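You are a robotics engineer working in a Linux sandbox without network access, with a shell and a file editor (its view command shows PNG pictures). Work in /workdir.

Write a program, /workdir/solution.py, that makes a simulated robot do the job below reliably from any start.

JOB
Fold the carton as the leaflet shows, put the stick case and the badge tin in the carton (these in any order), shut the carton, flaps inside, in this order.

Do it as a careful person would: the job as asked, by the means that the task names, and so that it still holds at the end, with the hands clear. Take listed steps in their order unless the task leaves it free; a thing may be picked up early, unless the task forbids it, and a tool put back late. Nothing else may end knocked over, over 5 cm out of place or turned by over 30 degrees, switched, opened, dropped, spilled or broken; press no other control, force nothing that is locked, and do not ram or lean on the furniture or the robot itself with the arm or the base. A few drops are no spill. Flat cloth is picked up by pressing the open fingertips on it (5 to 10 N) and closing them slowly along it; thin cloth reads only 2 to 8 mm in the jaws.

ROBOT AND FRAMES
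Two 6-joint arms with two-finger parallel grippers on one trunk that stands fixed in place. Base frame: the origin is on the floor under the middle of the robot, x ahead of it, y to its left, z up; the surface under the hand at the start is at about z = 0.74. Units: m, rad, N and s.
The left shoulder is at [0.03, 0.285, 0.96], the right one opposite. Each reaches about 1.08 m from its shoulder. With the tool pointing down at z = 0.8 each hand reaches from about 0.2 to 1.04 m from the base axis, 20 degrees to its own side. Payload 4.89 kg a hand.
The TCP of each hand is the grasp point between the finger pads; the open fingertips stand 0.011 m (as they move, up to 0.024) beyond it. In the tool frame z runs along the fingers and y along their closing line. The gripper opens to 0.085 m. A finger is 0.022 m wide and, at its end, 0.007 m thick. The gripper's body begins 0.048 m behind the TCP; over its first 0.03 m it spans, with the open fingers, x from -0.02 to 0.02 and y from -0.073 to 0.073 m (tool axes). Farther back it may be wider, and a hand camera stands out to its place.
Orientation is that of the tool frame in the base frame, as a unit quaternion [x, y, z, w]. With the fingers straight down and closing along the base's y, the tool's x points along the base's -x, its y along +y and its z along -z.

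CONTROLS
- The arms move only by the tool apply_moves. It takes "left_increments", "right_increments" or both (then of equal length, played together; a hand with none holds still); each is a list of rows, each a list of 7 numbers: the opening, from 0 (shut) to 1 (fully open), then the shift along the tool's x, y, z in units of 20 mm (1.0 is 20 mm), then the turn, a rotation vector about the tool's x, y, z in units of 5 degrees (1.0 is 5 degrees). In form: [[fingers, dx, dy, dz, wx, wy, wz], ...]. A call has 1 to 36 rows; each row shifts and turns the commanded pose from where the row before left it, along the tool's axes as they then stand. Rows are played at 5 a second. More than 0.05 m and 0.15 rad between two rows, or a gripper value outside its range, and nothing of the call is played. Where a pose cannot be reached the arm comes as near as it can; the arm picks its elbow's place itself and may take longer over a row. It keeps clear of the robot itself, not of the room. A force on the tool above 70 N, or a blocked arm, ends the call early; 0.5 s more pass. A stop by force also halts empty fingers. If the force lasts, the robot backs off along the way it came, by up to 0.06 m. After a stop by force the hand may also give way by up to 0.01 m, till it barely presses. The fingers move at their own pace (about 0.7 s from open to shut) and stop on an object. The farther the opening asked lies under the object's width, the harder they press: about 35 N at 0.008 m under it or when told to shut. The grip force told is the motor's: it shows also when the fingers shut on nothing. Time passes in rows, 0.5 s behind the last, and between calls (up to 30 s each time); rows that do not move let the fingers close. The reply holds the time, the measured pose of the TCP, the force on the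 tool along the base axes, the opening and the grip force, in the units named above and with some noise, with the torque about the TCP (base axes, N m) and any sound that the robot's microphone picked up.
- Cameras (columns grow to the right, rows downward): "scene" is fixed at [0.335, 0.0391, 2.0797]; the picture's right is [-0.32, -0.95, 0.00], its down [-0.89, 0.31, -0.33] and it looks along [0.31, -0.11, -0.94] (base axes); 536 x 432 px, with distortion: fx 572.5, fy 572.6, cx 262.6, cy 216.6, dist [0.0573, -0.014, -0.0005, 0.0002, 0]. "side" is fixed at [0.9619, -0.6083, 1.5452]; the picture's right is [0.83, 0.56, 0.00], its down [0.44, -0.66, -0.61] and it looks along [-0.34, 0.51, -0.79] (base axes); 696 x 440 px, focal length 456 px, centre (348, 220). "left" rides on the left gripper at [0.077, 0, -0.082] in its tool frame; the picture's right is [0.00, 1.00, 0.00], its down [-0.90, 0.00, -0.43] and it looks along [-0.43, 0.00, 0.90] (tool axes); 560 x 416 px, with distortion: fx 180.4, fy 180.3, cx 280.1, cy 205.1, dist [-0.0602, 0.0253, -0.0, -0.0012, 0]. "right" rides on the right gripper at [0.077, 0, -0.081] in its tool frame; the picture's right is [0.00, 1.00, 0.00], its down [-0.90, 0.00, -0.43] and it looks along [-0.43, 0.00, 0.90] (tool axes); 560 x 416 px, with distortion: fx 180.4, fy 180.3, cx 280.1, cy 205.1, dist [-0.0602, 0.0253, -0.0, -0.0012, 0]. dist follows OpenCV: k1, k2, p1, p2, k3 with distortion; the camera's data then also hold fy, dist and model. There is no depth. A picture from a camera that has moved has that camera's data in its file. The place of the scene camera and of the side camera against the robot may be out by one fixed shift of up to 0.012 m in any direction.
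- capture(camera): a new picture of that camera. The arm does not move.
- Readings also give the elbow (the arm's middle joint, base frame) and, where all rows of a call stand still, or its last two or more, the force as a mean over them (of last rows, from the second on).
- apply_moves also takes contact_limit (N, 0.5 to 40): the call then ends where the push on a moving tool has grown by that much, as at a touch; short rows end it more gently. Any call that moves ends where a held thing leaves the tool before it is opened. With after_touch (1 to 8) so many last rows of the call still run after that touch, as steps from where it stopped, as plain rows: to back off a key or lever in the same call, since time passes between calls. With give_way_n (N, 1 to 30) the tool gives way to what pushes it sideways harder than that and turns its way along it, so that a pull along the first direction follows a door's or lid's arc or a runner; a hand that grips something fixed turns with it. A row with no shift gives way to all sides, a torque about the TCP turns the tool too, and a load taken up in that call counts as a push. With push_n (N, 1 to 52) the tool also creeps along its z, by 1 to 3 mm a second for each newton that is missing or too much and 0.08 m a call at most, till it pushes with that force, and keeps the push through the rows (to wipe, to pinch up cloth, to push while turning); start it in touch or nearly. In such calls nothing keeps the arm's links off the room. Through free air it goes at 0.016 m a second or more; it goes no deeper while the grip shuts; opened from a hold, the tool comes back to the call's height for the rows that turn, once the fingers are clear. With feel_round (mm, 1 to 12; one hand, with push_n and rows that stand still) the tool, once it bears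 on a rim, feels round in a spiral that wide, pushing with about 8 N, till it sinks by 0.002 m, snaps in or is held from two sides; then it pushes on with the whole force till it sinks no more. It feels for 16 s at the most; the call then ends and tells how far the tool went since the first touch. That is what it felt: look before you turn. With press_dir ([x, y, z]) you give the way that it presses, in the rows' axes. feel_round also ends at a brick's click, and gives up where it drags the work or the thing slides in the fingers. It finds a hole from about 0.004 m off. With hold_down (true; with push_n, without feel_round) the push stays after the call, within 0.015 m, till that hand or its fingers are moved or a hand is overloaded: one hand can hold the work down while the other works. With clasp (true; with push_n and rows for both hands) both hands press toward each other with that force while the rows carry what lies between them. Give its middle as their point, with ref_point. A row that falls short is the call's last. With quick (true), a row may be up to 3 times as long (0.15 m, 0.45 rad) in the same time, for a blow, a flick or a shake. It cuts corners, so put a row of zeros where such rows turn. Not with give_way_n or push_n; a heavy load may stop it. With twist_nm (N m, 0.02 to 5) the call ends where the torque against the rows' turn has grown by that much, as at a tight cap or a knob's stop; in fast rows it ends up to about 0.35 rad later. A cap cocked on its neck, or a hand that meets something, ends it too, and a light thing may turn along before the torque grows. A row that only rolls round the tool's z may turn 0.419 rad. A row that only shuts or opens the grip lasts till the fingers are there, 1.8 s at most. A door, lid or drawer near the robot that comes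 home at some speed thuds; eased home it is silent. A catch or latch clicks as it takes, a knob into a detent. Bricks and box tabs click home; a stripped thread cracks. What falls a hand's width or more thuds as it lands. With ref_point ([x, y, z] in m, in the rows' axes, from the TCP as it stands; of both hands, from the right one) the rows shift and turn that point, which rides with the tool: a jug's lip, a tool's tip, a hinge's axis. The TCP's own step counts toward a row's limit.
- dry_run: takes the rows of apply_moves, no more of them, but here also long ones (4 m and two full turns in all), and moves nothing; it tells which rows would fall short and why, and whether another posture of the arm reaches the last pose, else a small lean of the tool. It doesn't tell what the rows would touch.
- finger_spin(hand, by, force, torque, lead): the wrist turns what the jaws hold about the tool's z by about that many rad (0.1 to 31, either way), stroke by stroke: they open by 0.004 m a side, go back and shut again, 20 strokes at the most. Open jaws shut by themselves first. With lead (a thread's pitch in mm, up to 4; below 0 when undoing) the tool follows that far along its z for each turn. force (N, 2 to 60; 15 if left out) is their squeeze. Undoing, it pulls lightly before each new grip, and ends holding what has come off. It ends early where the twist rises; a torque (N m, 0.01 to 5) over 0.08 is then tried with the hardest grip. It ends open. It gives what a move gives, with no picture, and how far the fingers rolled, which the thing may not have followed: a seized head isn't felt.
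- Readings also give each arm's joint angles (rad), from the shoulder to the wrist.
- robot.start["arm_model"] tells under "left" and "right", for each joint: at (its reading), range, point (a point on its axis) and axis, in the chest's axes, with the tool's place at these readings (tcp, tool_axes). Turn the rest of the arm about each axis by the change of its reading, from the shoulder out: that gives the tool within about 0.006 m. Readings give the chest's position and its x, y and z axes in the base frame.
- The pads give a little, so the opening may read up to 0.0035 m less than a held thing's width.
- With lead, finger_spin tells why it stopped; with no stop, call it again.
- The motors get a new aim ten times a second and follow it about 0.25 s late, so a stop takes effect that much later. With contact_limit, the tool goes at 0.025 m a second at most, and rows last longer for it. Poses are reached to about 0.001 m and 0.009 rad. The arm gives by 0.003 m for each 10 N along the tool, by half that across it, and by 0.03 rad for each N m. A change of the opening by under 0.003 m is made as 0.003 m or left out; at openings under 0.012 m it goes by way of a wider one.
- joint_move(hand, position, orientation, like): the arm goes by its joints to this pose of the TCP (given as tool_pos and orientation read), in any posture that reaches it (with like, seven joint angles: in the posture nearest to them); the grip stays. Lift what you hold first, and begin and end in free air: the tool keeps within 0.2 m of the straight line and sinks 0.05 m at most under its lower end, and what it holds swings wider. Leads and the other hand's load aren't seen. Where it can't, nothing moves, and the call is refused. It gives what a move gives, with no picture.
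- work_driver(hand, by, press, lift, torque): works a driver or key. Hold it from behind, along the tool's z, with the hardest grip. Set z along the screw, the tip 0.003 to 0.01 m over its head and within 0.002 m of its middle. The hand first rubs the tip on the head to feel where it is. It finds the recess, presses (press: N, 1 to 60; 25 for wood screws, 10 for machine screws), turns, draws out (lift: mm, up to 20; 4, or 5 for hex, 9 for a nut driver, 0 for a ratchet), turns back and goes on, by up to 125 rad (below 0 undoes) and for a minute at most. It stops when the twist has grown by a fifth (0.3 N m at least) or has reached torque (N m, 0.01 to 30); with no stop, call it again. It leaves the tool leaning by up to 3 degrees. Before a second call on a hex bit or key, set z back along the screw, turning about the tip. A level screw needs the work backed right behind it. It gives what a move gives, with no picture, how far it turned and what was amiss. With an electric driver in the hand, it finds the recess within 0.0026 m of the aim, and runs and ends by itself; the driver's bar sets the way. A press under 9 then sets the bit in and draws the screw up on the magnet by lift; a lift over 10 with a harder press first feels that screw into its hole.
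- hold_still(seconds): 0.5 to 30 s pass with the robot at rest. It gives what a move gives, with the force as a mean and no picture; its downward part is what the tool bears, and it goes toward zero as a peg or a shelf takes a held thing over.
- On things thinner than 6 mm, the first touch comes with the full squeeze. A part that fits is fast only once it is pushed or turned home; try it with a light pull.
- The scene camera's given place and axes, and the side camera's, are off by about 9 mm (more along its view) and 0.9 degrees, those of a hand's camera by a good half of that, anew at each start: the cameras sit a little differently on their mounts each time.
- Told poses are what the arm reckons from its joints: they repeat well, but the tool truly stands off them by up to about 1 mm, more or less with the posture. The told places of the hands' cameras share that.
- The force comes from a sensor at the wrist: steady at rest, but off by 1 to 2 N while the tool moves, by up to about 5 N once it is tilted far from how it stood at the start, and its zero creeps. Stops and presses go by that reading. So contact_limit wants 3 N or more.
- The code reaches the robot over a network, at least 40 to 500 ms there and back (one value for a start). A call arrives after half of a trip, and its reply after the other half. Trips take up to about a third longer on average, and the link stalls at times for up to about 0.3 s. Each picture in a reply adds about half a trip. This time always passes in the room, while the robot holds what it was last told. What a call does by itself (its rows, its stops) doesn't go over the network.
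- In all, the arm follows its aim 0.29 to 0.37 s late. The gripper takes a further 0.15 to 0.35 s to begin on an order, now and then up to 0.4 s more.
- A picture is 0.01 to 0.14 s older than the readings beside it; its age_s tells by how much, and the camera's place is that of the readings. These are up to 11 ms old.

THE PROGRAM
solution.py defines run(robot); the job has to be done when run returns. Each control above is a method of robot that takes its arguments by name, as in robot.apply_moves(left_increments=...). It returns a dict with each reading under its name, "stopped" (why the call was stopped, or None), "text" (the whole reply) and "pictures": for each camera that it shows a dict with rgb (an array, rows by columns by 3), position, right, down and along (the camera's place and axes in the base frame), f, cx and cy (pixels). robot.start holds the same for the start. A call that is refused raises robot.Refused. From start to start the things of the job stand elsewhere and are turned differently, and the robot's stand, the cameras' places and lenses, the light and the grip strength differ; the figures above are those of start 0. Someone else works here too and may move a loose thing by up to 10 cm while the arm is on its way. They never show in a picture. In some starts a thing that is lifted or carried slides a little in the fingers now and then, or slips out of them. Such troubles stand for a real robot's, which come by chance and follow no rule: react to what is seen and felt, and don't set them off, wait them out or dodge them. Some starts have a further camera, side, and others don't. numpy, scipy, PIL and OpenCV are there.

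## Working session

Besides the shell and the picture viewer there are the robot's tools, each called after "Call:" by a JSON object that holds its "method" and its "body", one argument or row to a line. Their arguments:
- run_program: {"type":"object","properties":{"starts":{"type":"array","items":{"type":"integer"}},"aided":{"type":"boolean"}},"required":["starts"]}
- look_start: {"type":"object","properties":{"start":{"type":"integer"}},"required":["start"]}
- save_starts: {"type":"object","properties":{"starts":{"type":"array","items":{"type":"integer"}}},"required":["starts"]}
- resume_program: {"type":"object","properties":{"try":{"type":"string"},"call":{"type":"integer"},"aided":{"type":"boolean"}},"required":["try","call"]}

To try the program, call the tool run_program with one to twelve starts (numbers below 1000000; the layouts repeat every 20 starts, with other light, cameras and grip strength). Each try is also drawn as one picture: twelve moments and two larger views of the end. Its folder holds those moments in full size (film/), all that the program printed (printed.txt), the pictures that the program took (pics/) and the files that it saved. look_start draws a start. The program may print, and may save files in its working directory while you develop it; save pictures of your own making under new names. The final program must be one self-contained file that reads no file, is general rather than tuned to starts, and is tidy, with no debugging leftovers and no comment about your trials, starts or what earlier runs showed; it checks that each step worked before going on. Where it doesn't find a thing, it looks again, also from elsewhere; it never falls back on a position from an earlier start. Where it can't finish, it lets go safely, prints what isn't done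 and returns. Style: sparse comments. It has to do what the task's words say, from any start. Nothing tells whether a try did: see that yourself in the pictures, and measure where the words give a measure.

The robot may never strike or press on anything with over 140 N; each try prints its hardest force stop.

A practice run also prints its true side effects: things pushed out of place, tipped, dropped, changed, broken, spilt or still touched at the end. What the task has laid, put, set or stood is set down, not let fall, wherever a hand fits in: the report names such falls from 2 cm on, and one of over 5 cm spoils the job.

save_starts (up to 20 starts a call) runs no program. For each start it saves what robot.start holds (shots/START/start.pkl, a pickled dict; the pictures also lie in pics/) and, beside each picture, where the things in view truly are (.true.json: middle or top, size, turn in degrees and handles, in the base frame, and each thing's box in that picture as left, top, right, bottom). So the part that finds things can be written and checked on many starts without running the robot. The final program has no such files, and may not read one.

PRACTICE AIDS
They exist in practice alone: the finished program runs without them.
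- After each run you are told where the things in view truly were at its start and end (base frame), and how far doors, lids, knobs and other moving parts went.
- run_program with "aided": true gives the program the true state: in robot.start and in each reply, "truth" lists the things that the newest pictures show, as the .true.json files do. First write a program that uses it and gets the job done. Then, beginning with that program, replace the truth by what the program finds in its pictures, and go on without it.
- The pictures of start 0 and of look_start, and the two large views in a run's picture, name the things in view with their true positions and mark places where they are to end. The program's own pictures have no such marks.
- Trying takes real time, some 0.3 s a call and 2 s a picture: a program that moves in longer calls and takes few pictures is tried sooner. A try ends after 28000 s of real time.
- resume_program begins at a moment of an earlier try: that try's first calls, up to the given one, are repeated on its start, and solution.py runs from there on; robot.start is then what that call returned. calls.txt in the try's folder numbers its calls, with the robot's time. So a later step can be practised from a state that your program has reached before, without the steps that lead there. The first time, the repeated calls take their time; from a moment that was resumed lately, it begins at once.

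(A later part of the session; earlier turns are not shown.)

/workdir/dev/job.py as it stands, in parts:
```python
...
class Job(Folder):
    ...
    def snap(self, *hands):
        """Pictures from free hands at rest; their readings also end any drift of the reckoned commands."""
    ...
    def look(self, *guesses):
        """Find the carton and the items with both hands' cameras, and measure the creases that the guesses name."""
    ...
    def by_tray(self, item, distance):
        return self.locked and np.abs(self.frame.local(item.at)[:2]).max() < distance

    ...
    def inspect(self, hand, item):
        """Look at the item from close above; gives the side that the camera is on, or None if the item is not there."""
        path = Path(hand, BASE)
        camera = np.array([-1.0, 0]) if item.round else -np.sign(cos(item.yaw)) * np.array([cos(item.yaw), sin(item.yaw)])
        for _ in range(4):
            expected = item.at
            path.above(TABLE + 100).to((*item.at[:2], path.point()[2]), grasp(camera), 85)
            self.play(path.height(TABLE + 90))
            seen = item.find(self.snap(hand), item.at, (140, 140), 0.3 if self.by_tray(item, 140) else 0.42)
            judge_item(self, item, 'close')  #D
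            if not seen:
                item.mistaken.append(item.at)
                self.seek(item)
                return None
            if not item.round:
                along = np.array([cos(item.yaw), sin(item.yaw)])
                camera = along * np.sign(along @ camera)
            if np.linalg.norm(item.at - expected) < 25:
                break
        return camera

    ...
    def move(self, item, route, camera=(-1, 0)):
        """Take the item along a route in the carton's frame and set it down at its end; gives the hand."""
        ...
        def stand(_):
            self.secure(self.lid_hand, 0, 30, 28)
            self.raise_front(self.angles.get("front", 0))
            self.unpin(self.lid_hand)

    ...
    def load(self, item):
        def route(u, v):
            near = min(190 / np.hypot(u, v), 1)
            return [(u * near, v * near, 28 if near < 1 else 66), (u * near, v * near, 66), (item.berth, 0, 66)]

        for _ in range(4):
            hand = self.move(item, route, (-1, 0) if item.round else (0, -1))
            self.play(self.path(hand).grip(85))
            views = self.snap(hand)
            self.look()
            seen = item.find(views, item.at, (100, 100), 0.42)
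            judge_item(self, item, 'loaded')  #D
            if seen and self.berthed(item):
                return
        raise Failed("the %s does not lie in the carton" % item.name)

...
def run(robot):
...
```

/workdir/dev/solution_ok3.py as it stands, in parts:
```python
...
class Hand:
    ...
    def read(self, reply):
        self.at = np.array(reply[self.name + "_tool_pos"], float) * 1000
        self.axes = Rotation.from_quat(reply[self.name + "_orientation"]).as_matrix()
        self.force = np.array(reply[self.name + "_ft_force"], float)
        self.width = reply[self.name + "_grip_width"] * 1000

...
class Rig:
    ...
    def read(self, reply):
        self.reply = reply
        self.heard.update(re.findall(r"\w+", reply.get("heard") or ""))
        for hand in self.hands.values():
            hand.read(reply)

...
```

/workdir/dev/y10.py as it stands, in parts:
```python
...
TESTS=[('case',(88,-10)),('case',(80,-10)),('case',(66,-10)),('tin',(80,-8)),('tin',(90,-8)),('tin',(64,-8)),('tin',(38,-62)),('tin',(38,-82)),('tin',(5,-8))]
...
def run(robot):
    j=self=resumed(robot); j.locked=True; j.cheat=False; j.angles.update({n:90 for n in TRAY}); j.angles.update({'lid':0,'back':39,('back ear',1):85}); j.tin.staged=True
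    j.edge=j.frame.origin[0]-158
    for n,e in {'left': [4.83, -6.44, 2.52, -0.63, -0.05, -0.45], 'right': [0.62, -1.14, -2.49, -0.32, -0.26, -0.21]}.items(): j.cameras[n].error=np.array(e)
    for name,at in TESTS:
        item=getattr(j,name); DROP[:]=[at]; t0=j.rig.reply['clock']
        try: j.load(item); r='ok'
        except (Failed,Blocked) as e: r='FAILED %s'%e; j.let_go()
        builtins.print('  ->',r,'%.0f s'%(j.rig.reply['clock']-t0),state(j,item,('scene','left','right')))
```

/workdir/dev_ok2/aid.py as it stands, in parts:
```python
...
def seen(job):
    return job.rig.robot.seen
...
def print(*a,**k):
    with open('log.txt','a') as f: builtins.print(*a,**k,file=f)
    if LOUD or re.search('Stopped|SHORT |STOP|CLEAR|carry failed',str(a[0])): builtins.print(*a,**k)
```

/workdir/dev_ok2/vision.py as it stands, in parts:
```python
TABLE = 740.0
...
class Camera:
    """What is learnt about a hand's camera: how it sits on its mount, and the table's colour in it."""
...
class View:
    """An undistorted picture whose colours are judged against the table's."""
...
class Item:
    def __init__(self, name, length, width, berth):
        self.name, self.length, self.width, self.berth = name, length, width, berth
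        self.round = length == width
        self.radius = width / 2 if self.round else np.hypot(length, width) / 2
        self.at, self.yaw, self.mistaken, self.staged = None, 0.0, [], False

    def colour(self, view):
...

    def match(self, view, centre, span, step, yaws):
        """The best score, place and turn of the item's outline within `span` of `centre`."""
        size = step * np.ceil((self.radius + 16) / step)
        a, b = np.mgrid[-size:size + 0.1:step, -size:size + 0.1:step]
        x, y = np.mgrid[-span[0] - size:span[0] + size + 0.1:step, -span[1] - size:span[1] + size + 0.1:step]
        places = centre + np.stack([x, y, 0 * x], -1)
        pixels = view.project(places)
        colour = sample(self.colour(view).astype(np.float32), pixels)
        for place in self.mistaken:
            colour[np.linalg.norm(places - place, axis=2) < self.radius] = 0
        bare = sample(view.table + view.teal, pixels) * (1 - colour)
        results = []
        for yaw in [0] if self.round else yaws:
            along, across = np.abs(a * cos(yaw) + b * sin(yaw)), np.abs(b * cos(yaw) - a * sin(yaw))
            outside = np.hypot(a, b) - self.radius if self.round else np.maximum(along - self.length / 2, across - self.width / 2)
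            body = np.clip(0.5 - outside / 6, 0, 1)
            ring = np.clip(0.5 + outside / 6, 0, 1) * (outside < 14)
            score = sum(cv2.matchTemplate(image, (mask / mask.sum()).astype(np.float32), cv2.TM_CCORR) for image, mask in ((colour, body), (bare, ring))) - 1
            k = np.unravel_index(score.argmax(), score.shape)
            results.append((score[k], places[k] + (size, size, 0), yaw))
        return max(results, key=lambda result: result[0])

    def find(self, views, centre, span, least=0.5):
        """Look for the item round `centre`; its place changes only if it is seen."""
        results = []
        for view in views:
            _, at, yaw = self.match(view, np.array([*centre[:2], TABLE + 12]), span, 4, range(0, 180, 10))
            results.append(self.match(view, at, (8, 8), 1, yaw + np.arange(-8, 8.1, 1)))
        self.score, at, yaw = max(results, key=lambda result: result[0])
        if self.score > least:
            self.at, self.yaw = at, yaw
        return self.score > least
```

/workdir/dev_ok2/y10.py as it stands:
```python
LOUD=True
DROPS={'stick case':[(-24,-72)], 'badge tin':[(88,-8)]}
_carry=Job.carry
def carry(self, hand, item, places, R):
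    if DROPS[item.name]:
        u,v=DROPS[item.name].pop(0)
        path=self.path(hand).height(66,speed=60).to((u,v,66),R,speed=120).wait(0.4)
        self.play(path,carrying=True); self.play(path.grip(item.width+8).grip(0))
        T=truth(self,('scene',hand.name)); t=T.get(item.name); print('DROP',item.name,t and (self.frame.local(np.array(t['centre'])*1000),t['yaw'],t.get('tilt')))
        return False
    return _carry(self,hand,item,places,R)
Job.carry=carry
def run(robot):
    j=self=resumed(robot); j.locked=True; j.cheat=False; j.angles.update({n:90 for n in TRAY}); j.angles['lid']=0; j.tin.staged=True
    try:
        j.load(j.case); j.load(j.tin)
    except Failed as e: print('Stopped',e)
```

View /workdir/runs/069_start39/film.png

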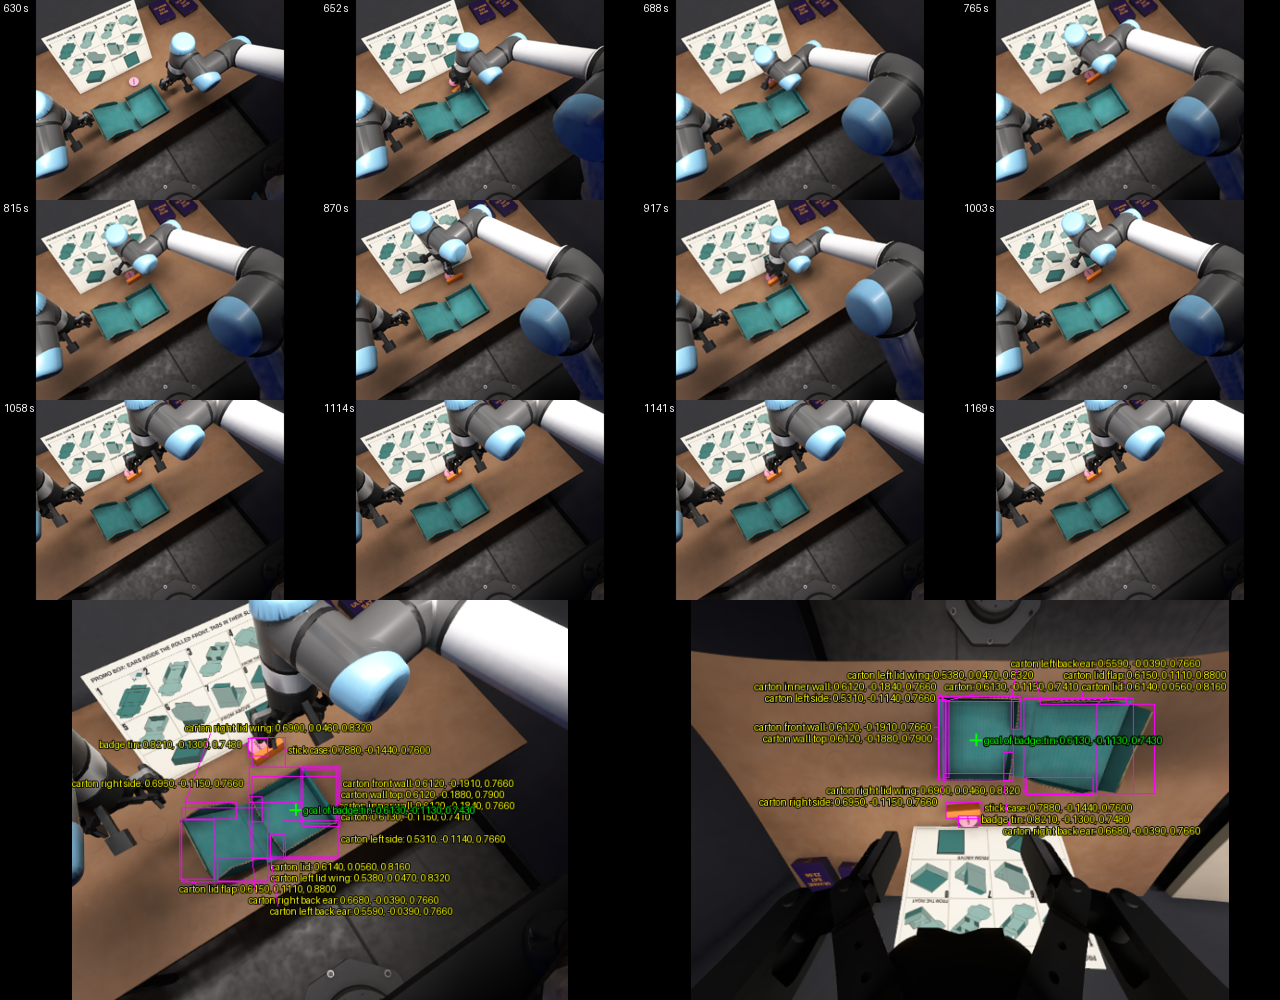

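```bash
cd /workdir; python3 - <<'E'
p='dev/y10.py'; s=open(p).read()
s=s.replace("    for name,at in TESTS:","    j.move(j.tin, lambda u,v:[(152,85,28)]); j.look()\n    for name,at in TESTS:")
s=s.replace("        builtins.print('  ->',r,","        builtins.print('  ->',r,").rstrip('\n')+"\n        if r!='ok': break\n"
open(p,'w').write(s)
E
./mk y10.py; tail -12 dev/y10.py
```

```text
Job.carry=carry
def run(robot):
    j=self=resumed(robot); j.locked=True; j.cheat=False; j.angles.update({n:90 for n in TRAY}); j.angles.update({'lid':0,'back':39,('back ear',1):85}); j.tin.staged=True
    j.edge=j.frame.origin[0]-158
    for n,e in {'left': [4.83, -6.44, 2.52, -0.63, -0.05, -0.45], 'right': [0.62, -1.14, -2.49, -0.32, -0.26, -0.21]}.items(): j.cameras[n].error=np.array(e)
    j.move(j.tin, lambda u,v:[(152,85,28)]); j.look()
    for name,at in TESTS:
        item=getattr(j,name); DROP[:]=[at]; t0=j.rig.reply['clock']
        try: j.load(item); r='ok'
        except (Failed,Blocked) as e: r='FAILED %s'%e; j.let_go()
        builtins.print('  ->',r,'%.0f s'%(j.rig.reply['clock']-t0),state(j,item,('scene','left','right')))
        if r!='ok': break
```

Call:
{"method": "resume_program", "body": {
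  "try": "065_start39",
  "call": 283,
  "aided": true
}}

```text
start 39: the program ran to its end; ended at 716 s after 60 calls; force stops 0; side effects: promo stick was dropped, not set down; stick case was let fall 5 cm into its place; picture: runs/070_start39/film.png
truly, at the start (base frame, m): carton middle [0.676, -0.133, 0.741], turned 31.0 degrees; stick case middle [0.592, -0.422, 0.748], turned -115.0 degrees; carton inside top [0.675, -0.131, 0.743], turned 31.0 degrees; badge tin middle [0.751, 0.154, 0.748], turned -24.0 degrees; carton left front ear middle [0.637, -0.275, 0.741], turned to -0.0 degrees (shut 90.0, open 0.0); carton right lid wing middle [0.656, 0.087, 0.741], turned to 0.0 degrees (shut 90.0, open 0.0); carton lid flap middle [0.529, 0.114, 0.741], turned to 0.0 degrees (shut 90.0, open 0.0); carton inner wall middle [0.755, -0.266, 0.741], turned to 0.0 degrees (shut 90.0, open 0.0); carton lid middle [0.575, 0.036, 0.741], turned to 0.0 degrees (shut 90.0, open 0.0); carton left side middle [0.585, -0.187, 0.741], turned to -0.0 degrees (shut 90.0, open 0.0); carton wall top middle [0.741, -0.243, 0.741], turned to -0.0 degrees (shut 90.0, open 0.0); carton front wall middle [0.727, -0.219, 0.741], turned to -0.0 degrees (shut 90.0, open 0.0); carton right back ear middle [0.715, 0.007, 0.741], turned to 0.0 degrees (shut 90.0, open 0.0); carton left lid wing middle [0.492, -0.01, 0.741], turned to 0.0 degrees (shut 90.0, open 0.0); carton back wall middle [0.624, -0.046, 0.741], turned to -0.0 degrees (shut 90.0, open 0.0); carton left back ear middle [0.534, -0.101, 0.741], turned to 0.0 degrees (shut 90.0, open 0.0)
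truly, at the end (base frame, m): carton middle [0.613, -0.115, 0.741], turned 0.0 degrees; stick case middle [0.722, -0.123, 0.76], turned -76.0 degrees; carton inside top [0.613, -0.113, 0.743], turned 0.0 degrees; badge tin middle [0.763, -0.03, 0.748], turned -26.0 degrees; carton lid flap middle [0.615, 0.111, 0.88], turned to 53.2 degrees (shut 90.0, open 0.0); carton right lid wing middle [0.69, 0.046, 0.832], turned to 95.3 degrees (shut 90.0, open 0.0); carton lid middle [0.614, 0.056, 0.816], turned to -1.0 degrees (shut 90.0, open 0.0); carton left lid wing middle [0.538, 0.047, 0.832], turned to 91.1 degrees (shut 90.0, open 0.0); carton wall top middle [0.612, -0.188, 0.79], turned to 89.6 degrees (shut 90.0, open 0.0); carton inner wall middle [0.612, -0.184, 0.766], turned to 89.5 degrees (shut 90.0, open 0.0); carton front wall middle [0.612, -0.191, 0.766], turned to 89.4 degrees (shut 90.0, open 0.0); carton right side middle [0.695, -0.115, 0.766], turned to 89.3 degrees (shut 90.0, open 0.0); carton left front ear middle [0.56, -0.187, 0.766], turned to 89.6 degrees (shut 90.0, open 0.0); carton right back ear middle [0.668, -0.039, 0.766], turned to 85.1 degrees (shut 90.0, open 0.0); carton left side middle [0.531, -0.114, 0.766], turned to 89.3 degrees (shut 90.0, open 0.0); carton left back ear middle [0.559, -0.039, 0.766], turned to 85.1 degrees (shut 90.0, open 0.0)
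truly, parts that move: carton left front ear turns from 90 (shut) to 0 (open) degrees: -0 at the start, -0 to 89.6 on the way, 89.6 at the end; carton right lid wing turns from 90 (shut) to 0 (open) degrees: 0 at the start, 0 to 95.3 on the way, 95.3 at the end; carton lid flap turns from 90 (shut) to 0 (open) degrees: 0 at the start, 0 to 53.2 on the way, 53.2 at the end; carton inner wall turns from 90 (shut) to 0 (open) degrees: 0 at the start, 0 to 89.5 on the way, 89.5 at the end; carton lid turns from 90 (shut) to 0 (open) degrees: 0 at the start, -1 to 0 on the way, -1 at the end; carton left side turns from 90 (shut) to 0 (open) degrees: -0 at the start, -0 to 89.3 on the way, 89.3 at the end; carton wall top turns from 90 (shut) to 0 (open) degrees: -0 at the start, -0 to 89.6 on the way, 89.6 at the end; carton front wall turns from 90 (shut) to 0 (open) degrees: -0 at the start, -0 to 89.4 on the way, 89.4 at the end
DROP stick case (88, -10) ((array([107., -10.,  20.]), -76.0, 90), array([-2., -2.,  0.]))
    carry failed 54.0
  -> FAILED the stick case is not to be seen 61 s ((array([107., -10.,  20.]), -76.0, 90), array([-2., -2.,  0.]))
```

```bash
cd /workdir; cut -c1-200 runs/070_start39/log.txt; ls runs/070_start39/pics; cat dev/items_eval.py | head -40
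```

```text
    HEARD {'taken': ''}
[resumed] t=631 sl=89 sr=89 efl=90 ebl=85 ebr=85 fw=89 top=90 in=90 flap=53 wl=91 wr=95 | at [ 612.6 -114.6] -0.3 tilt 0
    drift right [ 0.1 -1.2 -0.7] 0.4
[badge tin close] score 0.81 err [0. 0. 4.] 
    grip w 50.9 32 N
    drift right [ 0.8 -0.5  1.2] 0.3
[look q 0.91] t=654 #6 err [2.2 2.2 0. ] at [ 613. -115.] -0.3  
[stick case close] score 0.76 err [3. 3. 4.] 2
    grip w 40.3 31 N
DROP stick case (88, -10)
    carry failed 54.0
    drift right [ 1.2 -0.6  0.8] 0.4
[look q 0.92] t=683 #11 err [2.2 2.2 0.1] at [ 613. -115.] -0.3  
[stick case close] score 0.52 err [-1.5 27.  -8. ] 8
[stick case close] score 0.18 err [-1.5 27.  -8. ] 8
    drift left [ 1.1 -0.5 -0.7] 0.4
330_left.json
330_left.png
331_left.json
331_left.png
332_right.json
332_right.png
333_scene.json
333_scene.png
334_left.json
334_left.png
335_right.json
335_right.png
338_right.json
338_right.png
347_right.json
347_right.png
348_left.json
348_left.png
351_right.json
351_right.png
358_scene.json
358_scene.png
359_right.json
359_right.png
363_right.json
363_right.png
364_left.json
364_left.png
367_right.json
367_right.png
370_right.json
370_right.png
373_left.json
373_left.png
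374_right.json
374_right.png
377_left.json
377_left.png
378_right.json
378_right.png
381_left.json
381_left.png
382_right.json
382_right.png
385_left.json
385_left.png
386_right.json
386_right.png
390_scene.json
390_scene.png
391_left.json
391_left.png
392_right.json
392_right.png
exec(open('/workdir/dev/off.py').read())
import multiprocessing as mp
def one(run):
    try: V,c=run_views(run)
    except Exception as e: return []
    out=[]
    for i,v in enumerate(V):
        if v is None: continue
        for a in (("stick case", 88, 40, -24),("badge tin", 51, 51, 38)):
            if a[0] not in v.truth or (i>=2 and i%3): continue
            t=np.array(v.truth[a[0]]['centre'])*1000
            row=[run,i,a[0]]
            it=Item(*a)
            it.find([v],t,(24,24),-9); row+=[it.score, np.linalg.norm((it.at-t)[:2])]
            it.mistaken=[t,t+(20,0,0),t-(20,0,0),t+(0,20,0),t-(0,20,0)]
            it.find([v],(750,0) if i<2 else t,(240,620) if i<2 else (120,120),-9); row+=[it.score,*it.at[:2]]
            out.append(row)
    return out
if __name__=='__main__':
    cv2.setNumThreads(1)
    runs=[d.split('/')[-1] for d in sorted(glob.glob('/workdir/runs/0[56]*')) if int(d.split('/')[-1][:3]) in (51,58,61)]
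    R=sum(mp.Pool(2).map(one,runs),[])
    for n in ('stick case','badge tin'):
      for c in (0,1):
        A=np.array([r[3:] for r in R if r[2]==n and (r[1]>=2)==c]); print(n,'later' if c else 'survey',len(A))
        print('  true',np.percentile(A[:,0],[0,10,25,50]),'err',np.percentile(A[:,1],[50,90]),'false',np.percentile(A[:,2],[50,90,99,100]))
    for r in R:
        if r[5]>(0.3 if r[1]<2 else 0.52): print(r[:3],np.array(r[3:]))
```

```bash
cd /workdir; python3 - <<'E'
import cv2, numpy as np
ims=[cv2.imread('runs/070_start39/pics/%s.png'%n) for n in ('367_right','370_right')]
ims=[cv2.resize(i[40:340,130:430],None,fx=2,fy=2,interpolation=cv2.INTER_CUBIC) for i in ims]
cv2.imwrite('pics/stand.png',np.hstack(ims))
E
```

```text
(no output)
```

View /workdir/pics/stand.png

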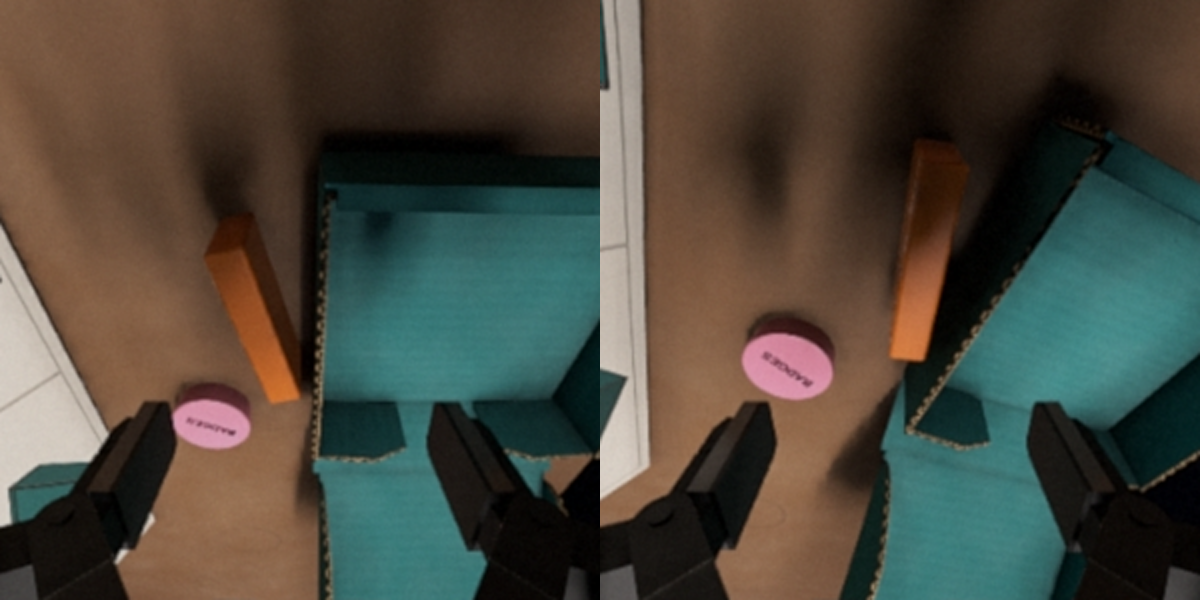

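```bash
cd /workdir; cat dev/off.py; ls runs | tail -12
```

```text
import sys,pickle,glob,json,time; sys.path.insert(0,'/workdir/dev')
import vis
exec(open('/workdir/dev/motion.py').read()+open('/workdir/dev/vision.py').read())
src=open('/workdir/dev/aid.py').read(); exec(src[:src.index('def peek')])
def shot_truth(n):
    T={}
    for f in glob.glob(f'/workdir/shots/{n}/pics/*.true.json'):
        J=json.load(open(f)); T.update({t['name']:t for t in (J if isinstance(J,list) else J['things'])})
    return T
def delta(f,t): return np.r_[t.local(f.origin)[:2], (f.yaw-t.yaw)*t.mirror, f.mirror*t.mirror]
np.set_printoptions(precision=2,suppress=True,linewidth=200)
def run_views(run):
    d=glob.glob(f'/workdir/runs/{run}')[0]; log=pickle.load(open(d+'/log.pkl','rb'))
    files=sorted(glob.glob(d+'/pics/*.png')); 
    n=int(d.split('start')[-1]); cams={c:Camera() for c in('left','right')}
    start=[f for f in files if f.split('/')[-1].startswith('000')]; files=[f for f in files if f not in start]
    for c in cams:
        s=[f for f in start if c in f.split('/')[-1]]
        View(vis.load(s[0]) if s else pickle.load(open(f'/workdir/shots/{n}/start.pkl','rb'))['pictures'][c],cams[c])
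    assert len(files)==len(log),(len(files),len(log))
    V=[]
    for f,l in zip(files,log):
        if l['camera'] in cams:
            v=View(dict(l['picture'],rgb=cv2.imread(f)[:,:,::-1]),cams[l['camera']]); v.truth=l['truth']; v.name=l['camera']; v.file=f; V.append(v)
        else: V.append(None)
    return V,cams
def rect(v,f,ur=(-150,150),vr=(-200,330),res=0.5,z=3):
    U,W=np.meshgrid(np.arange(*ur,res),np.arange(vr[1],vr[0],-res))
    return sample(v.rgb,v.project(f.world(np.stack([U,W,U*0+z],-1)))).clip(0,255).astype(np.uint8)[:,:,::-1].copy()
def true_angles(T,mirror,A=None):
    A=dict(A or {})
    for n, key in {'front wall': 'front', 'wall top': 'top', 'inner wall': 'inner', 'back wall': 'back', 'lid': 'lid', 'lid flap': 'flap'}.items():
        if 'carton '+n in T: A[key]=T['carton '+n]['now']
    for s, w in ((-1, 'left'), (1, 'right')):
        for n, key in {'side': 'side', 'front ear': 'front ear', 'back ear': 'back ear', 'lid wing': 'wing'}.items():
            if 'carton %s %s'%(w,n) in T: A[key, s*mirror]=T['carton %s %s'%(w,n)]['now']
    return A
def groups(V):
    G=[]
    for i,v in enumerate(V):
        if v is None: continue
        if G and G[-1][-1][1].truth is v.truth: G[-1].append((i,v))
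        else: G.append([(i,v)])
    return G
def nm(k): return k if isinstance(k,str) else k[0].replace(' ','')[:6]+'-+'[k[1]>0]
065_start28
065_start36
065_start37
065_start38
065_start39
066_start101
066_start111
066_start118
067_start39
068_start39
069_start39
070_start39
```

```bash
cd /workdir; python3 - <<'E'
p='dev/vision.py'; s=open(p).read()
s=s.replace('''    def match(self, view, centre, span, step, yaws):''','''    def match(self, view, width, centre, span, step, yaws):''')
s=s.replace('''        for yaw in [0] if self.round else yaws:
''','''        disc = width == self.length
        for yaw in [0] if disc else yaws:
''')
s=s.replace("np.hypot(a, b) - self.radius if self.round else np.maximum(along - self.length / 2, across - self.width / 2)","np.hypot(a, b) - width / 2 if disc else np.maximum(along - self.length / 2, across - width / 2)")
s=s.replace('''    def find(self, views, centre, span, least=0.5):
        """Look for the item round `centre`; its place changes only if it is seen."""
        results = []
        for view in views:
            _, at, yaw = self.match(view, np.array([*centre[:2], TABLE + 12]), span, 4, range(0, 180, 10))
            results.append(self.match(view, at, (8, 8), 1, yaw + np.arange(-8, 8.1, 1)))
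''','''    def find(self, views, centre, span, least=0.5, on_edge=False):
        """Look for the item round `centre`, lying flat or also on its edge; its place changes only if it is seen."""
        results = []
        for view, (width, height) in itertools.product(views, [(self.width, 12)] + [(20, 0.85 * self.width)] * on_edge):
            _, at, yaw = self.match(view, width, np.array([*centre[:2], TABLE + height]), span, 4, range(0, 180, 10))
            results.append(self.match(view, width, at, (8, 8), 1, yaw + np.arange(-8, 8.1, 1)))
''')
open(p,'w').write(s)
E
cat > dev/edge_eval.py <<'E'
exec(open('/workdir/dev/off.py').read())
import multiprocessing as mp
def one(run):
    d='/workdir/runs/'+run; log=pickle.load(open(d+'/log.pkl','rb')); files=sorted(glob.glob(d+'/pics/*.png'))
    files=[f for f in files if not f.split('/')[-1].startswith('000')]
    cams={c:Camera() for c in('left','right')}
    for c in cams: View(vis.load(glob.glob('/workdir/runs/065_start39/pics/000*%s*.png'%c)[0]) if glob.glob('/workdir/runs/065_start39/pics/000*%s*.png'%c) else pickle.load(open('/workdir/shots/19/start.pkl','rb'))['pictures'][c],cams[c])
    for n,e in {'left': [4.83, -6.44, 2.52, -0.63, -0.05, -0.45], 'right': [0.62, -1.14, -2.49, -0.32, -0.26, -0.21]}.items(): cams[n].error=np.array(e)
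    files=[f for f in files if 'scene' not in f and 'side' not in f][2:]; log=[l for l in log if l['camera'] in cams]
    out=[]
    assert len(files)==len(log),(len(files),len(log))
    for f,l in zip(files,log):
        v=View(dict(l['picture'],rgb=cv2.imread(f)[:,:,::-1]),cams[l['camera']])
        for a in (("stick case", 88, 40, -24),("badge tin", 51, 51, 38)):
            T=l['truth'].get(a[0])
            if not T: continue
            t=np.array(T['centre'])*1000
            if np.linalg.norm((v.position-t)[:2])>135 or v.position[2]>990: continue
            it=Item(*a); row='%s %s %-10s tilt %3d'%(run[:3],f.split('/')[-1][:9],a[0],T.get('tilt') or 0)
            for width,h in ((it.width,12),(20,0.85*it.width)):
                _,at,yaw=it.match(v,width,np.array([*t[:2],TABLE+h]),(140,140),4,range(0,180,10)); s,at,yaw=it.match(v,width,at,(8,8),1,yaw+np.arange(-8,8.1))
                row+=' | %.2f err %4.0f %4.0f yaw %3.0f'%(s,*(at-t)[:2],(yaw-T['yaw']+90)%180-90)
            out.append(row)
    return out
if __name__=='__main__':
    cv2.setNumThreads(1)
    for o in mp.Pool(2).map(one,sys.argv[1:]): print('\n'.join(o[:45]))
E
python3 dev/edge_eval.py 067_start39 068_start39 070_start39 2>&1 | tail -100
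```

```text
multiprocessing.pool.RemoteTraceback: 
"""
Traceback (most recent call last):
  File "/workdir/dev/edge_eval.py", line 11, in one
    assert len(files)==len(log),(len(files),len(log))
           ^^^^^^^^^^^^^^^^^^^^
AssertionError: (172, 171)
"""

The above exception was the direct cause of the following exception:

Traceback (most recent call last):
  File "/workdir/dev/edge_eval.py", line 27, in <module>
    for o in mp.Pool(2).map(one,sys.argv[1:]): print('\n'.join(o[:45]))
             ~~~~~~~~~~~~~~^^^^^^^^^^^^^^^^^^
AssertionError: (172, 171)
```

```bash
cd /workdir; python3 - <<'E'
p='dev/edge_eval.py'; s=open(p).read()
s=s.replace("    assert len(files)==len(log),(len(files),len(log))\n","    n=min(len(files),len(log)); files,log=files[-n:],log[-n:]\n    assert all(l['camera'] in f for f,l in zip(files,log))\n")
open(p,'w').write(s)
E
python3 dev/edge_eval.py 067_start39 068_start39 070_start39 2>&1 | tail -100
```

```text
067 337_right stick case tilt   0 | 0.81 err    3    2 yaw   1 | 0.56 err   -5  -13 yaw  14
067 344_right stick case tilt  36 | 0.53 err    4    2 yaw -10 | 0.40 err  -11   13 yaw   2
067 348_right stick case tilt  36 | 0.62 err   15    8 yaw -22 | 0.56 err   14    3 yaw -20
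067 360_right stick case tilt  36 | 0.59 err    0    2 yaw   3 | 0.45 err  -11   25 yaw   1
067 370_right stick case tilt   0 | 0.78 err    0    5 yaw  -1 | 0.59 err   -8  -11 yaw   1
067 380_right stick case tilt   0 | 0.79 err    0    4 yaw  -1 | 0.57 err   -8  -10 yaw  -2
067 387_right stick case tilt  35 | 0.51 err   -1    3 yaw   3 | 0.39 err   -9    0 yaw   3
067 391_right stick case tilt  35 | 0.64 err   14    7 yaw -20 | 0.57 err   13    2 yaw -20
067 403_right stick case tilt  35 | 0.61 err    0    2 yaw   3 | 0.46 err  -11   25 yaw   2
067 413_right stick case tilt   0 | 0.78 err    0    4 yaw   1 | 0.59 err    7  -12 yaw   0
067 423_right stick case tilt   0 | 0.01 err  148 -135 yaw -70 | 0.01 err  148 -129 yaw -40
067 423_right badge tin  tilt   0 | 0.84 err    2    0 yaw  25 | 0.60 err  -18   -1 yaw  32
067 430_right stick case tilt   0 | 0.65 err    3    0 yaw   1 | 0.55 err    8    0 yaw   1
067 430_right badge tin  tilt  86 | 0.69 err   11    3 yaw  82 | 0.64 err   -8    1 yaw -40
067 446_right stick case tilt   0 | 0.68 err    2    0 yaw   1 | 0.57 err    8   -2 yaw  -1
067 446_right badge tin  tilt  86 | 0.70 err   13    2 yaw  82 | 0.61 err  -11    0 yaw  -3
067 453_right stick case tilt   0 | 0.64 err    2    0 yaw   2 | 0.57 err    8   -1 yaw   1
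067 453_right badge tin  tilt  86 | 0.70 err   12    2 yaw  82 | 0.60 err  -10    1 yaw  -6
067 460_right stick case tilt   0 | 0.66 err    2    0 yaw   2 | 0.57 err    8   -1 yaw   1
067 460_right badge tin  tilt  86 | 0.68 err   14    1 yaw  82 | 0.59 err  -12    0 yaw -11
067 468_right stick case tilt   0 | 0.64 err    3    1 yaw   2 | 0.57 err    9    0 yaw   1
067 468_right badge tin  tilt  86 | 0.68 err   12    2 yaw  82 | 0.58 err   -7    0 yaw -44
067 475_right stick case tilt   0 | 0.66 err    3    0 yaw   2 | 0.57 err    8   -2 yaw   0
067 475_right badge tin  tilt  86 | 0.69 err   13    1 yaw  82 | 0.60 err  -12    0 yaw -11
067 484_right stick case tilt   0 | 0.84 err    1    0 yaw   2 | 0.58 err    9   -1 yaw   0
067 484_right badge tin  tilt  86 | 0.77 err   11    0 yaw  82 | 0.62 err  -11    1 yaw -10
067 487_right stick case tilt   0 | 0.61 err    2    1 yaw   0 | 0.57 err    8   -2 yaw   0
067 487_right badge tin  tilt  86 | 0.70 err   12    4 yaw  82 | 0.60 err   -6    0 yaw -41
067 494_right stick case tilt   0 | 0.66 err    3    0 yaw   0 | 0.57 err    8   -2 yaw   0
067 494_right badge tin  tilt  86 | 0.66 err   13    2 yaw  82 | 0.59 err  -13    0 yaw -11
067 501_right stick case tilt   0 | 0.62 err    3    0 yaw   0 | 0.57 err    9   -1 yaw   0
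067 501_right badge tin  tilt  86 | 0.67 err   14    0 yaw  82 | 0.58 err   -4   -1 yaw -45
067 508_right stick case tilt   0 | 0.61 err    3    0 yaw   0 | 0.57 err    9   -2 yaw   0
067 508_right badge tin  tilt  86 | 0.70 err   13    1 yaw  82 | 0.60 err   -5   -1 yaw -41
067 515_right stick case tilt   0 | 0.61 err    2    1 yaw   0 | 0.57 err    8   -2 yaw   0
067 515_right badge tin  tilt  85 | 0.68 err   13    4 yaw  82 | 0.59 err   -7    1 yaw -35
067 523_right stick case tilt   0 | 0.61 err    2    0 yaw   0 | 0.57 err    8   -2 yaw   0
067 523_right badge tin  tilt  85 | 0.67 err   14    0 yaw  82 | 0.59 err  -13    0 yaw -11
067 532_right stick case tilt   0 | 0.75 err    3    0 yaw   2 | 0.58 err    9   -1 yaw   0
067 532_right badge tin  tilt  85 | 0.75 err   11   -1 yaw  82 | 0.61 err   -6    0 yaw   3
067 535_right stick case tilt   0 | 0.12 err   25  -22 yaw -54 | 0.15 err    8  -56 yaw   2
067 535_right badge tin  tilt  85 | 0.71 err   13    1 yaw  82 | 0.60 err   -5   -1 yaw -44
067 542_right stick case tilt   0 | 0.59 err    3    0 yaw   0 | 0.57 err    9   -2 yaw   0
067 542_right badge tin  tilt  85 | 0.69 err   14    2 yaw  82 | 0.60 err   -5   -1 yaw -45
067 549_right stick case tilt   0 | 0.12 err   25  -23 yaw -54 | 0.15 err    8  -56 yaw   2
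068 338_right stick case tilt   0 | 0.82 err    2    2 yaw   1 | 0.57 err   -5  -12 yaw  14
068 345_right stick case tilt  90 | 0.35 err    3   12 yaw   1 | 0.63 err    0    6 yaw   0
068 345_right badge tin  tilt   0 | 0.79 err    2    2 yaw  25 | 0.65 err  -15  -22 yaw  83
068 353_right stick case tilt  90 | 0.50 err    2   38 yaw  -1 | 0.75 err    0    7 yaw   0
068 353_right badge tin  tilt   0 | 0.81 err    2    2 yaw  25 | 0.63 err  -13  -21 yaw  83
068 356_right stick case tilt  90 | 0.47 err    7    0 yaw   0 | 0.70 err    1    3 yaw   0
068 356_right badge tin  tilt   0 | 0.82 err    2    1 yaw  25 | 0.64 err  -18  -13 yaw  71
068 359_right stick case tilt  90 | 0.50 err    3   39 yaw  -1 | 0.75 err    0    8 yaw   1
068 359_right badge tin  tilt   0 | 0.80 err    2    2 yaw  25 | 0.64 err  -15  -21 yaw  82
068 370_right stick case tilt  90 | 0.49 err    0  -26 yaw  -9 | 0.81 err    1   -6 yaw   0
068 370_right badge tin  tilt   0 | 0.80 err    2   -1 yaw  25 | 0.65 err  -23   11 yaw -11
068 377_right stick case tilt  90 | 0.53 err   10   47 yaw   6 | 0.81 err    2   10 yaw   1
068 380_right stick case tilt  90 | 0.50 err   -2   24 yaw   6 | 0.82 err    0    3 yaw   1
068 380_right badge tin  tilt   0 | 0.82 err    2    1 yaw  25 | 0.64 err  -18  -11 yaw  66
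068 383_right stick case tilt  90 | 0.51 err   -1   31 yaw  -2 | 0.80 err    0    4 yaw   1
068 383_right badge tin  tilt   0 | 0.78 err    2    1 yaw  25 | 0.66 err  -22  -16 yaw  61
068 394_right stick case tilt 180 | 0.79 err    2    6 yaw   1 | 0.58 err  -10   -8 yaw   1
068 403_right stick case tilt 180 | 0.79 err    0    5 yaw   0 | 0.59 err   -8  -10 yaw   1
068 413_right stick case tilt 180 | 0.76 err    1   -1 yaw   1 | 0.54 err    2   12 yaw  12
068 420_right stick case tilt  90 | 0.32 err   12   -5 yaw  -5 | 0.64 err    0    8 yaw  -1
068 420_right badge tin  tilt   0 | 0.85 err    3   -3 yaw  25 | 0.63 err  -12   22 yaw -58
068 428_right stick case tilt  90 | 0.41 err   13  -27 yaw  -8 | 0.72 err    1    0 yaw  -1
068 428_right badge tin  tilt   0 | 0.85 err    3   -3 yaw  25 | 0.63 err  -11   21 yaw -58
068 452_right stick case tilt  90 | 0.38 err   14  -27 yaw  -5 | 0.68 err    2   -3 yaw  -1
068 452_right badge tin  tilt   0 | 0.85 err    3   -3 yaw  25 | 0.60 err  -10   20 yaw -67
068 476_right stick case tilt  90 | 0.34 err   14  -27 yaw  -5 | 0.65 err    2   -2 yaw  -1
068 476_right badge tin  tilt   0 | 0.86 err    3   -3 yaw  25 | 0.60 err  -10   20 yaw -67
068 500_right stick case tilt  90 | 0.54 err    5   11 yaw   5 | 0.81 err    0    0 yaw  -1
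068 500_right badge tin  tilt   0 | 0.83 err    5    0 yaw  25 | 0.65 err  -15   -1 yaw -55
068 508_right stick case tilt  90 | 0.52 err    8   -1 yaw  11 | 0.80 err    0    0 yaw   0
068 508_right badge tin  tilt   0 | 0.81 err    1    1 yaw -39 | 0.62 err  -19   -8 yaw  -3
068 511_right stick case tilt  90 | 0.61 err   10   -6 yaw   1 | 0.76 err    1    0 yaw   0
068 511_right badge tin  tilt   0 | 0.82 err    3    3 yaw -39 | 0.65 err  -23  -14 yaw -32
068 514_right stick case tilt  90 | 0.36 err    4   -2 yaw  14 | 0.70 err    2   -2 yaw  -1
068 514_right badge tin  tilt   0 | 0.85 err    2    0 yaw -39 | 0.62 err  -19    1 yaw -60
068 521_right badge tin  tilt 180 | 0.84 err    2    0 yaw  39 | 0.55 err   -8   -1 yaw -33
068 529_right badge tin  tilt 180 | 0.81 err    1    0 yaw  39 | 0.63 err  -17    0 yaw  41
068 539_right badge tin  tilt 180 | 0.81 err    2    0 yaw  39 | 0.63 err  -17    0 yaw  41
068 546_right badge tin  tilt 126 | 0.58 err    7   -2 yaw  26 | 0.67 err   -7   -2 yaw  16
068 550_right badge tin  tilt 126 | 0.59 err    6    9 yaw  26 | 0.82 err   -3   -8 yaw  27
068 554_right badge tin  tilt 126 | 0.56 err   26   -5 yaw  26 | 0.65 err   -5    1 yaw   9
068 557_right badge tin  tilt 126 | 0.73 err    9   -2 yaw  26 | 0.69 err   -6   -2 yaw  13
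068 563_right badge tin  tilt 180 | 0.82 err    2    6 yaw  46 | 0.67 err  -10  -15 yaw  49
068 567_right badge tin  tilt 180 | 0.76 err    2   -1 yaw  46 | 0.58 err  -16    4 yaw  31
068 573_right badge tin  tilt 180 | 0.77 err    3    0 yaw  46 | 0.58 err  -16    2 yaw  31
070 338_right badge tin  tilt   0 | 0.83 err    1    0 yaw  25 | 0.60 err  -21    4 yaw  46
070 351_right stick case tilt   0 | 0.77 err    3    3 yaw   2 | 0.58 err   -4  -13 yaw  14
070 359_right stick case tilt  90 | 0.50 err    6    2 yaw   7 | 0.69 err   -1   -2 yaw  -1
070 367_right stick case tilt  90 | 0.51 err    6    2 yaw   7 | 0.72 err   -1   -1 yaw  -1
070 370_right stick case tilt  90 | 0.20 err  -10   24 yaw  17 | 0.44 err    1    0 yaw   3
```

```bash
cd /workdir; python3 - <<'E'
p='dev/vision.py'; s=open(p).read()
a=s.index("    def find(self, views, centre, span, least=0.5, on_edge=False):")
s=s[:a]+'''    def find(self, views, centre, span, least=0.5, on_edge=False):
        """Look for the item round `centre`, lying flat or also on its edge; its place changes only if it is seen."""
        results = []
        for view, (width, height, doubt) in itertools.product(views, self.postures[:1 + on_edge]):
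            _, at, yaw = self.match(view, width, np.array([*centre[:2], TABLE + height]), span, 4, range(0, 180, 10))
            score, at, yaw = self.match(view, width, at, (8, 8), 1, yaw + np.arange(-8, 8.1, 1))
            results.append((score - doubt, at, yaw, width))
        self.score, *seen = max(results, key=lambda result: result[0])
        if self.score > least:
            self.at, self.yaw, self.width = seen
        return self.score > least
'''
s=s.replace('''        disc = width == self.length
        for yaw in [0] if disc else yaws:
''','''        for yaw in [0] if self.round else yaws:
''')
s=s.replace("np.hypot(a, b) - width / 2 if disc else","np.hypot(a, b) - self.radius if self.round else")
s=s.replace('''        self.at, self.yaw, self.mistaken, self.staged = None, 0.0, [], False
''','''        self.postures = [(width, 12, 0)] if self.round else [(width, 12, 0), (19, width - 6, 0.08)]
        self.at, self.yaw, self.mistaken, self.staged = None, 0.0, [], False
''')
open(p,'w').write(s)
p='dev/job.py'; s=open(p).read()
s=s.replace("""            seen = item.find(self.snap(hand), item.at, (140, 140), 0.3 if self.by_tray(item, 140) else 0.42)
""","""            fallen = self.by_tray(item, 140)
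            seen = item.find(self.snap(hand), item.at, (140, 140), 0.3 if fallen else 0.42, on_edge=fallen)
""")
s=s.replace("seen = item.find(views, item.at, (100, 100), 0.42)","seen = item.find(views, item.at, (100, 100), 0.42, on_edge=True)")
open(p,'w').write(s)
E
grep -n "def by_tray" -A2 dev/job.py; ./mk y10.py
```

```text
112:    def by_tray(self, item, distance):
113-        return self.locked and np.abs(self.frame.local(item.at)[:2]).max() < distance
114-
```

Call:
{"method": "resume_program", "body": {
  "try": "065_start39",
  "call": 283,
  "aided": true
}}

```text
start 39: the program ran to its end; ended at 787 s after 98 calls; force stops 0; side effects: none; picture: runs/071_start39/film.png
truly, at the start (base frame, m): carton middle [0.676, -0.133, 0.741], turned 31.0 degrees; stick case middle [0.592, -0.422, 0.748], turned -115.0 degrees; carton inside top [0.675, -0.131, 0.743], turned 31.0 degrees; badge tin middle [0.751, 0.154, 0.748], turned -24.0 degrees; carton left front ear middle [0.637, -0.275, 0.741], turned to -0.0 degrees (shut 90.0, open 0.0); carton right lid wing middle [0.656, 0.087, 0.741], turned to 0.0 degrees (shut 90.0, open 0.0); carton lid flap middle [0.529, 0.114, 0.741], turned to 0.0 degrees (shut 90.0, open 0.0); carton inner wall middle [0.755, -0.266, 0.741], turned to 0.0 degrees (shut 90.0, open 0.0); carton lid middle [0.575, 0.036, 0.741], turned to 0.0 degrees (shut 90.0, open 0.0); carton left side middle [0.585, -0.187, 0.741], turned to -0.0 degrees (shut 90.0, open 0.0); carton wall top middle [0.741, -0.243, 0.741], turned to -0.0 degrees (shut 90.0, open 0.0); carton front wall middle [0.727, -0.219, 0.741], turned to -0.0 degrees (shut 90.0, open 0.0); carton right back ear middle [0.715, 0.007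, 0.741], turned to 0.0 degrees (shut 90.0, open 0.0); carton left lid wing middle [0.492, -0.01, 0.741], turned to 0.0 degrees (shut 90.0, open 0.0); carton back wall middle [0.624, -0.046, 0.741], turned to -0.0 degrees (shut 90.0, open 0.0); carton left back ear middle [0.534, -0.101, 0.741], turned to 0.0 degrees (shut 90.0, open 0.0)
truly, at the end (base frame, m): carton middle [0.613, -0.115, 0.741], turned 0.0 degrees; stick case middle [0.766, -0.136, 0.76], turned -96.0 degrees; carton inside top [0.613, -0.113, 0.743], turned 0.0 degrees; badge tin middle [0.763, -0.031, 0.748], turned -26.0 degrees; carton lid flap middle [0.615, 0.111, 0.88], turned to 53.2 degrees (shut 90.0, open 0.0); carton right lid wing middle [0.69, 0.046, 0.832], turned to 95.3 degrees (shut 90.0, open 0.0); carton lid middle [0.614, 0.056, 0.816], turned to -1.0 degrees (shut 90.0, open 0.0); carton left lid wing middle [0.538, 0.047, 0.832], turned to 91.1 degrees (shut 90.0, open 0.0); carton wall top middle [0.612, -0.188, 0.79], turned to 89.6 degrees (shut 90.0, open 0.0); carton inner wall middle [0.612, -0.184, 0.766], turned to 89.5 degrees (shut 90.0, open 0.0); carton front wall middle [0.612, -0.191, 0.766], turned to 89.4 degrees (shut 90.0, open 0.0); carton right side middle [0.695, -0.115, 0.766], turned to 89.3 degrees (shut 90.0, open 0.0); carton left front ear middle [0.56, -0.187, 0.766], turned to 89.6 degrees (shut 90.0, open 0.0); carton right back ear middle [0.668, -0.039, 0.766], turned to 85.1 degrees (shut 90.0, open 0.0); carton left side middle [0.531, -0.114, 0.766], turned to 89.3 degrees (shut 90.0, open 0.0); carton left back ear middle [0.559, -0.039, 0.766], turned to 85.1 degrees (shut 90.0, open 0.0)
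truly, parts that move: carton left front ear turns from 90 (shut) to 0 (open) degrees: -0 at the start, -0 to 89.6 on the way, 89.6 at the end; carton right lid wing turns from 90 (shut) to 0 (open) degrees: 0 at the start, 0 to 95.3 on the way, 95.3 at the end; carton lid flap turns from 90 (shut) to 0 (open) degrees: 0 at the start, 0 to 53.2 on the way, 53.2 at the end; carton inner wall turns from 90 (shut) to 0 (open) degrees: 0 at the start, 0 to 89.5 on the way, 89.5 at the end; carton lid turns from 90 (shut) to 0 (open) degrees: 0 at the start, -1 to 0 on the way, -1 at the end; carton left side turns from 90 (shut) to 0 (open) degrees: -0 at the start, -0 to 89.3 on the way, 89.3 at the end; carton wall top turns from 90 (shut) to 0 (open) degrees: -0 at the start, -0 to 89.6 on the way, 89.6 at the end; carton front wall turns from 90 (shut) to 0 (open) degrees: -0 at the start, -0 to 89.4 on the way, 89.4 at the end
DROP stick case (88, -10) ((array([104., -25.,  20.]), -84.0, 90), array([-2., -2.,  0.]))
    carry failed 54.0
  -> FAILED the stick case is not to be seen 132 s ((array([151., -23.,  20.]), -96.0, 90), array([-2., -2.,  0.]))
```

```bash
cd /workdir; cut -c1-200 runs/071_start39/log.txt; tail -70 runs/071_start39/calls.txt | cut -c1-150 | head -60
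```

```text
    HEARD {'taken': ''}
[resumed] t=631 sl=89 sr=89 efl=90 ebl=85 ebr=85 fw=89 top=90 in=90 flap=53 wl=91 wr=95 | at [ 612.6 -114.6] -0.3 tilt 0
    drift right [ 0.1 -1.2 -0.7] 0.4
[badge tin close] score 0.81 err [0. 0. 4.] 
    grip w 50.9 32 N
[look q 0.91] t=654 #6 err [2.4 1.9 0.1] at [ 613. -115.] -0.3  
[stick case close] score 0.76 err [3. 3. 4.] 2
    grip w 40.3 32 N
DROP stick case (88, -10)
    carry failed 54.0
[look q 0.91] t=682 #11 err [2.5 2.2 0.3] at [ 613. -115.] -0.3  
[stick case close] score 0.64 err [ 0.4 -1.  14. ] 0
[stick case close] score 0.47 err [ 0.4  1.  14. ] 2
    dislodge [105.5 -32.3  34. ] [1. 0. 0.] 40.38591978775972
[look q 0.88] t=704 #15 err [2.1 2.4 0.1] at [ 613. -115.] -0.3  
[stick case close] score 0.79 err [ 7.4  2.  -8. ] 1
    grip w 16.8 32 N
[stick case close] score 0.51 err [ 2.4 -1.  -8. ] -13
    grip w 17.3 32 N
[stick case close] score 0.47 err [ 3.4 30.  -8. ] 12
[stick case close] score 0.37 err [ 3.4 30.  -8. ] 12
[stick case seek] score 0.56 err [ 14.6 -43.   -8. ] 37
[stick case close] score 0.34 err [ 14.6 -43.   -8. ] 37
    drift right [-1.1  0.3 -0.5] 0.5
312 677.9 s apply_moves
313 681.4 s apply_moves
314 682.5 s hold_still
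315 682.6 s capture
316 682.8 s capture
317 686.9 s apply_moves
318 688.0 s hold_still
319 688.1 s capture
320 689.6 s apply_moves
321 690.7 s hold_still
322 690.8 s capture
323 694.4 s apply_moves
324 697.1 s apply_moves
325 700.2 s apply_moves
326 702.5 s apply_moves
327 703.6 s hold_still
328 703.7 s capture
329 703.9 s capture
330 706.8 s apply_moves
331 707.9 s hold_still
332 708.0 s capture
333 711.4 s apply_moves
334 714.4 s apply_moves
335 717.1 s apply_moves
336 720.4 s apply_moves
337 726.7 s apply_moves
338 727.8 s hold_still
339 727.9 s capture
340 729.1 s apply_moves
341 732.1 s apply_moves
342 735.0 s apply_moves
343 738.5 s apply_moves
344 745.1 s apply_moves
345 746.1 s hold_still
346 746.2 s capture
347 747.9 s apply_moves
348 749.0 s hold_still
349 749.1 s capture
350 753.5 s apply_moves
351 754.6 s hold_still
352 754.7 s capture
353 754.9 s capture
354 756.6 s apply_moves
355 757.7 s hold_still
356 757.9 s capture
357 758.0 s capture
358 763.0 s apply_moves
359 764.1 s hold_still
360 764.2 s capture
361 767.7 s apply_moves
362 768.8 s hold_still
363 768.9 s capture
364 769.0 s capture
365 770.8 s apply_moves
366 771.9 s hold_still
367 772.0 s capture
368 772.2 s capture
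369 775.4 s apply_moves
370 776.5 s hold_still
371 776.6 s capture
```

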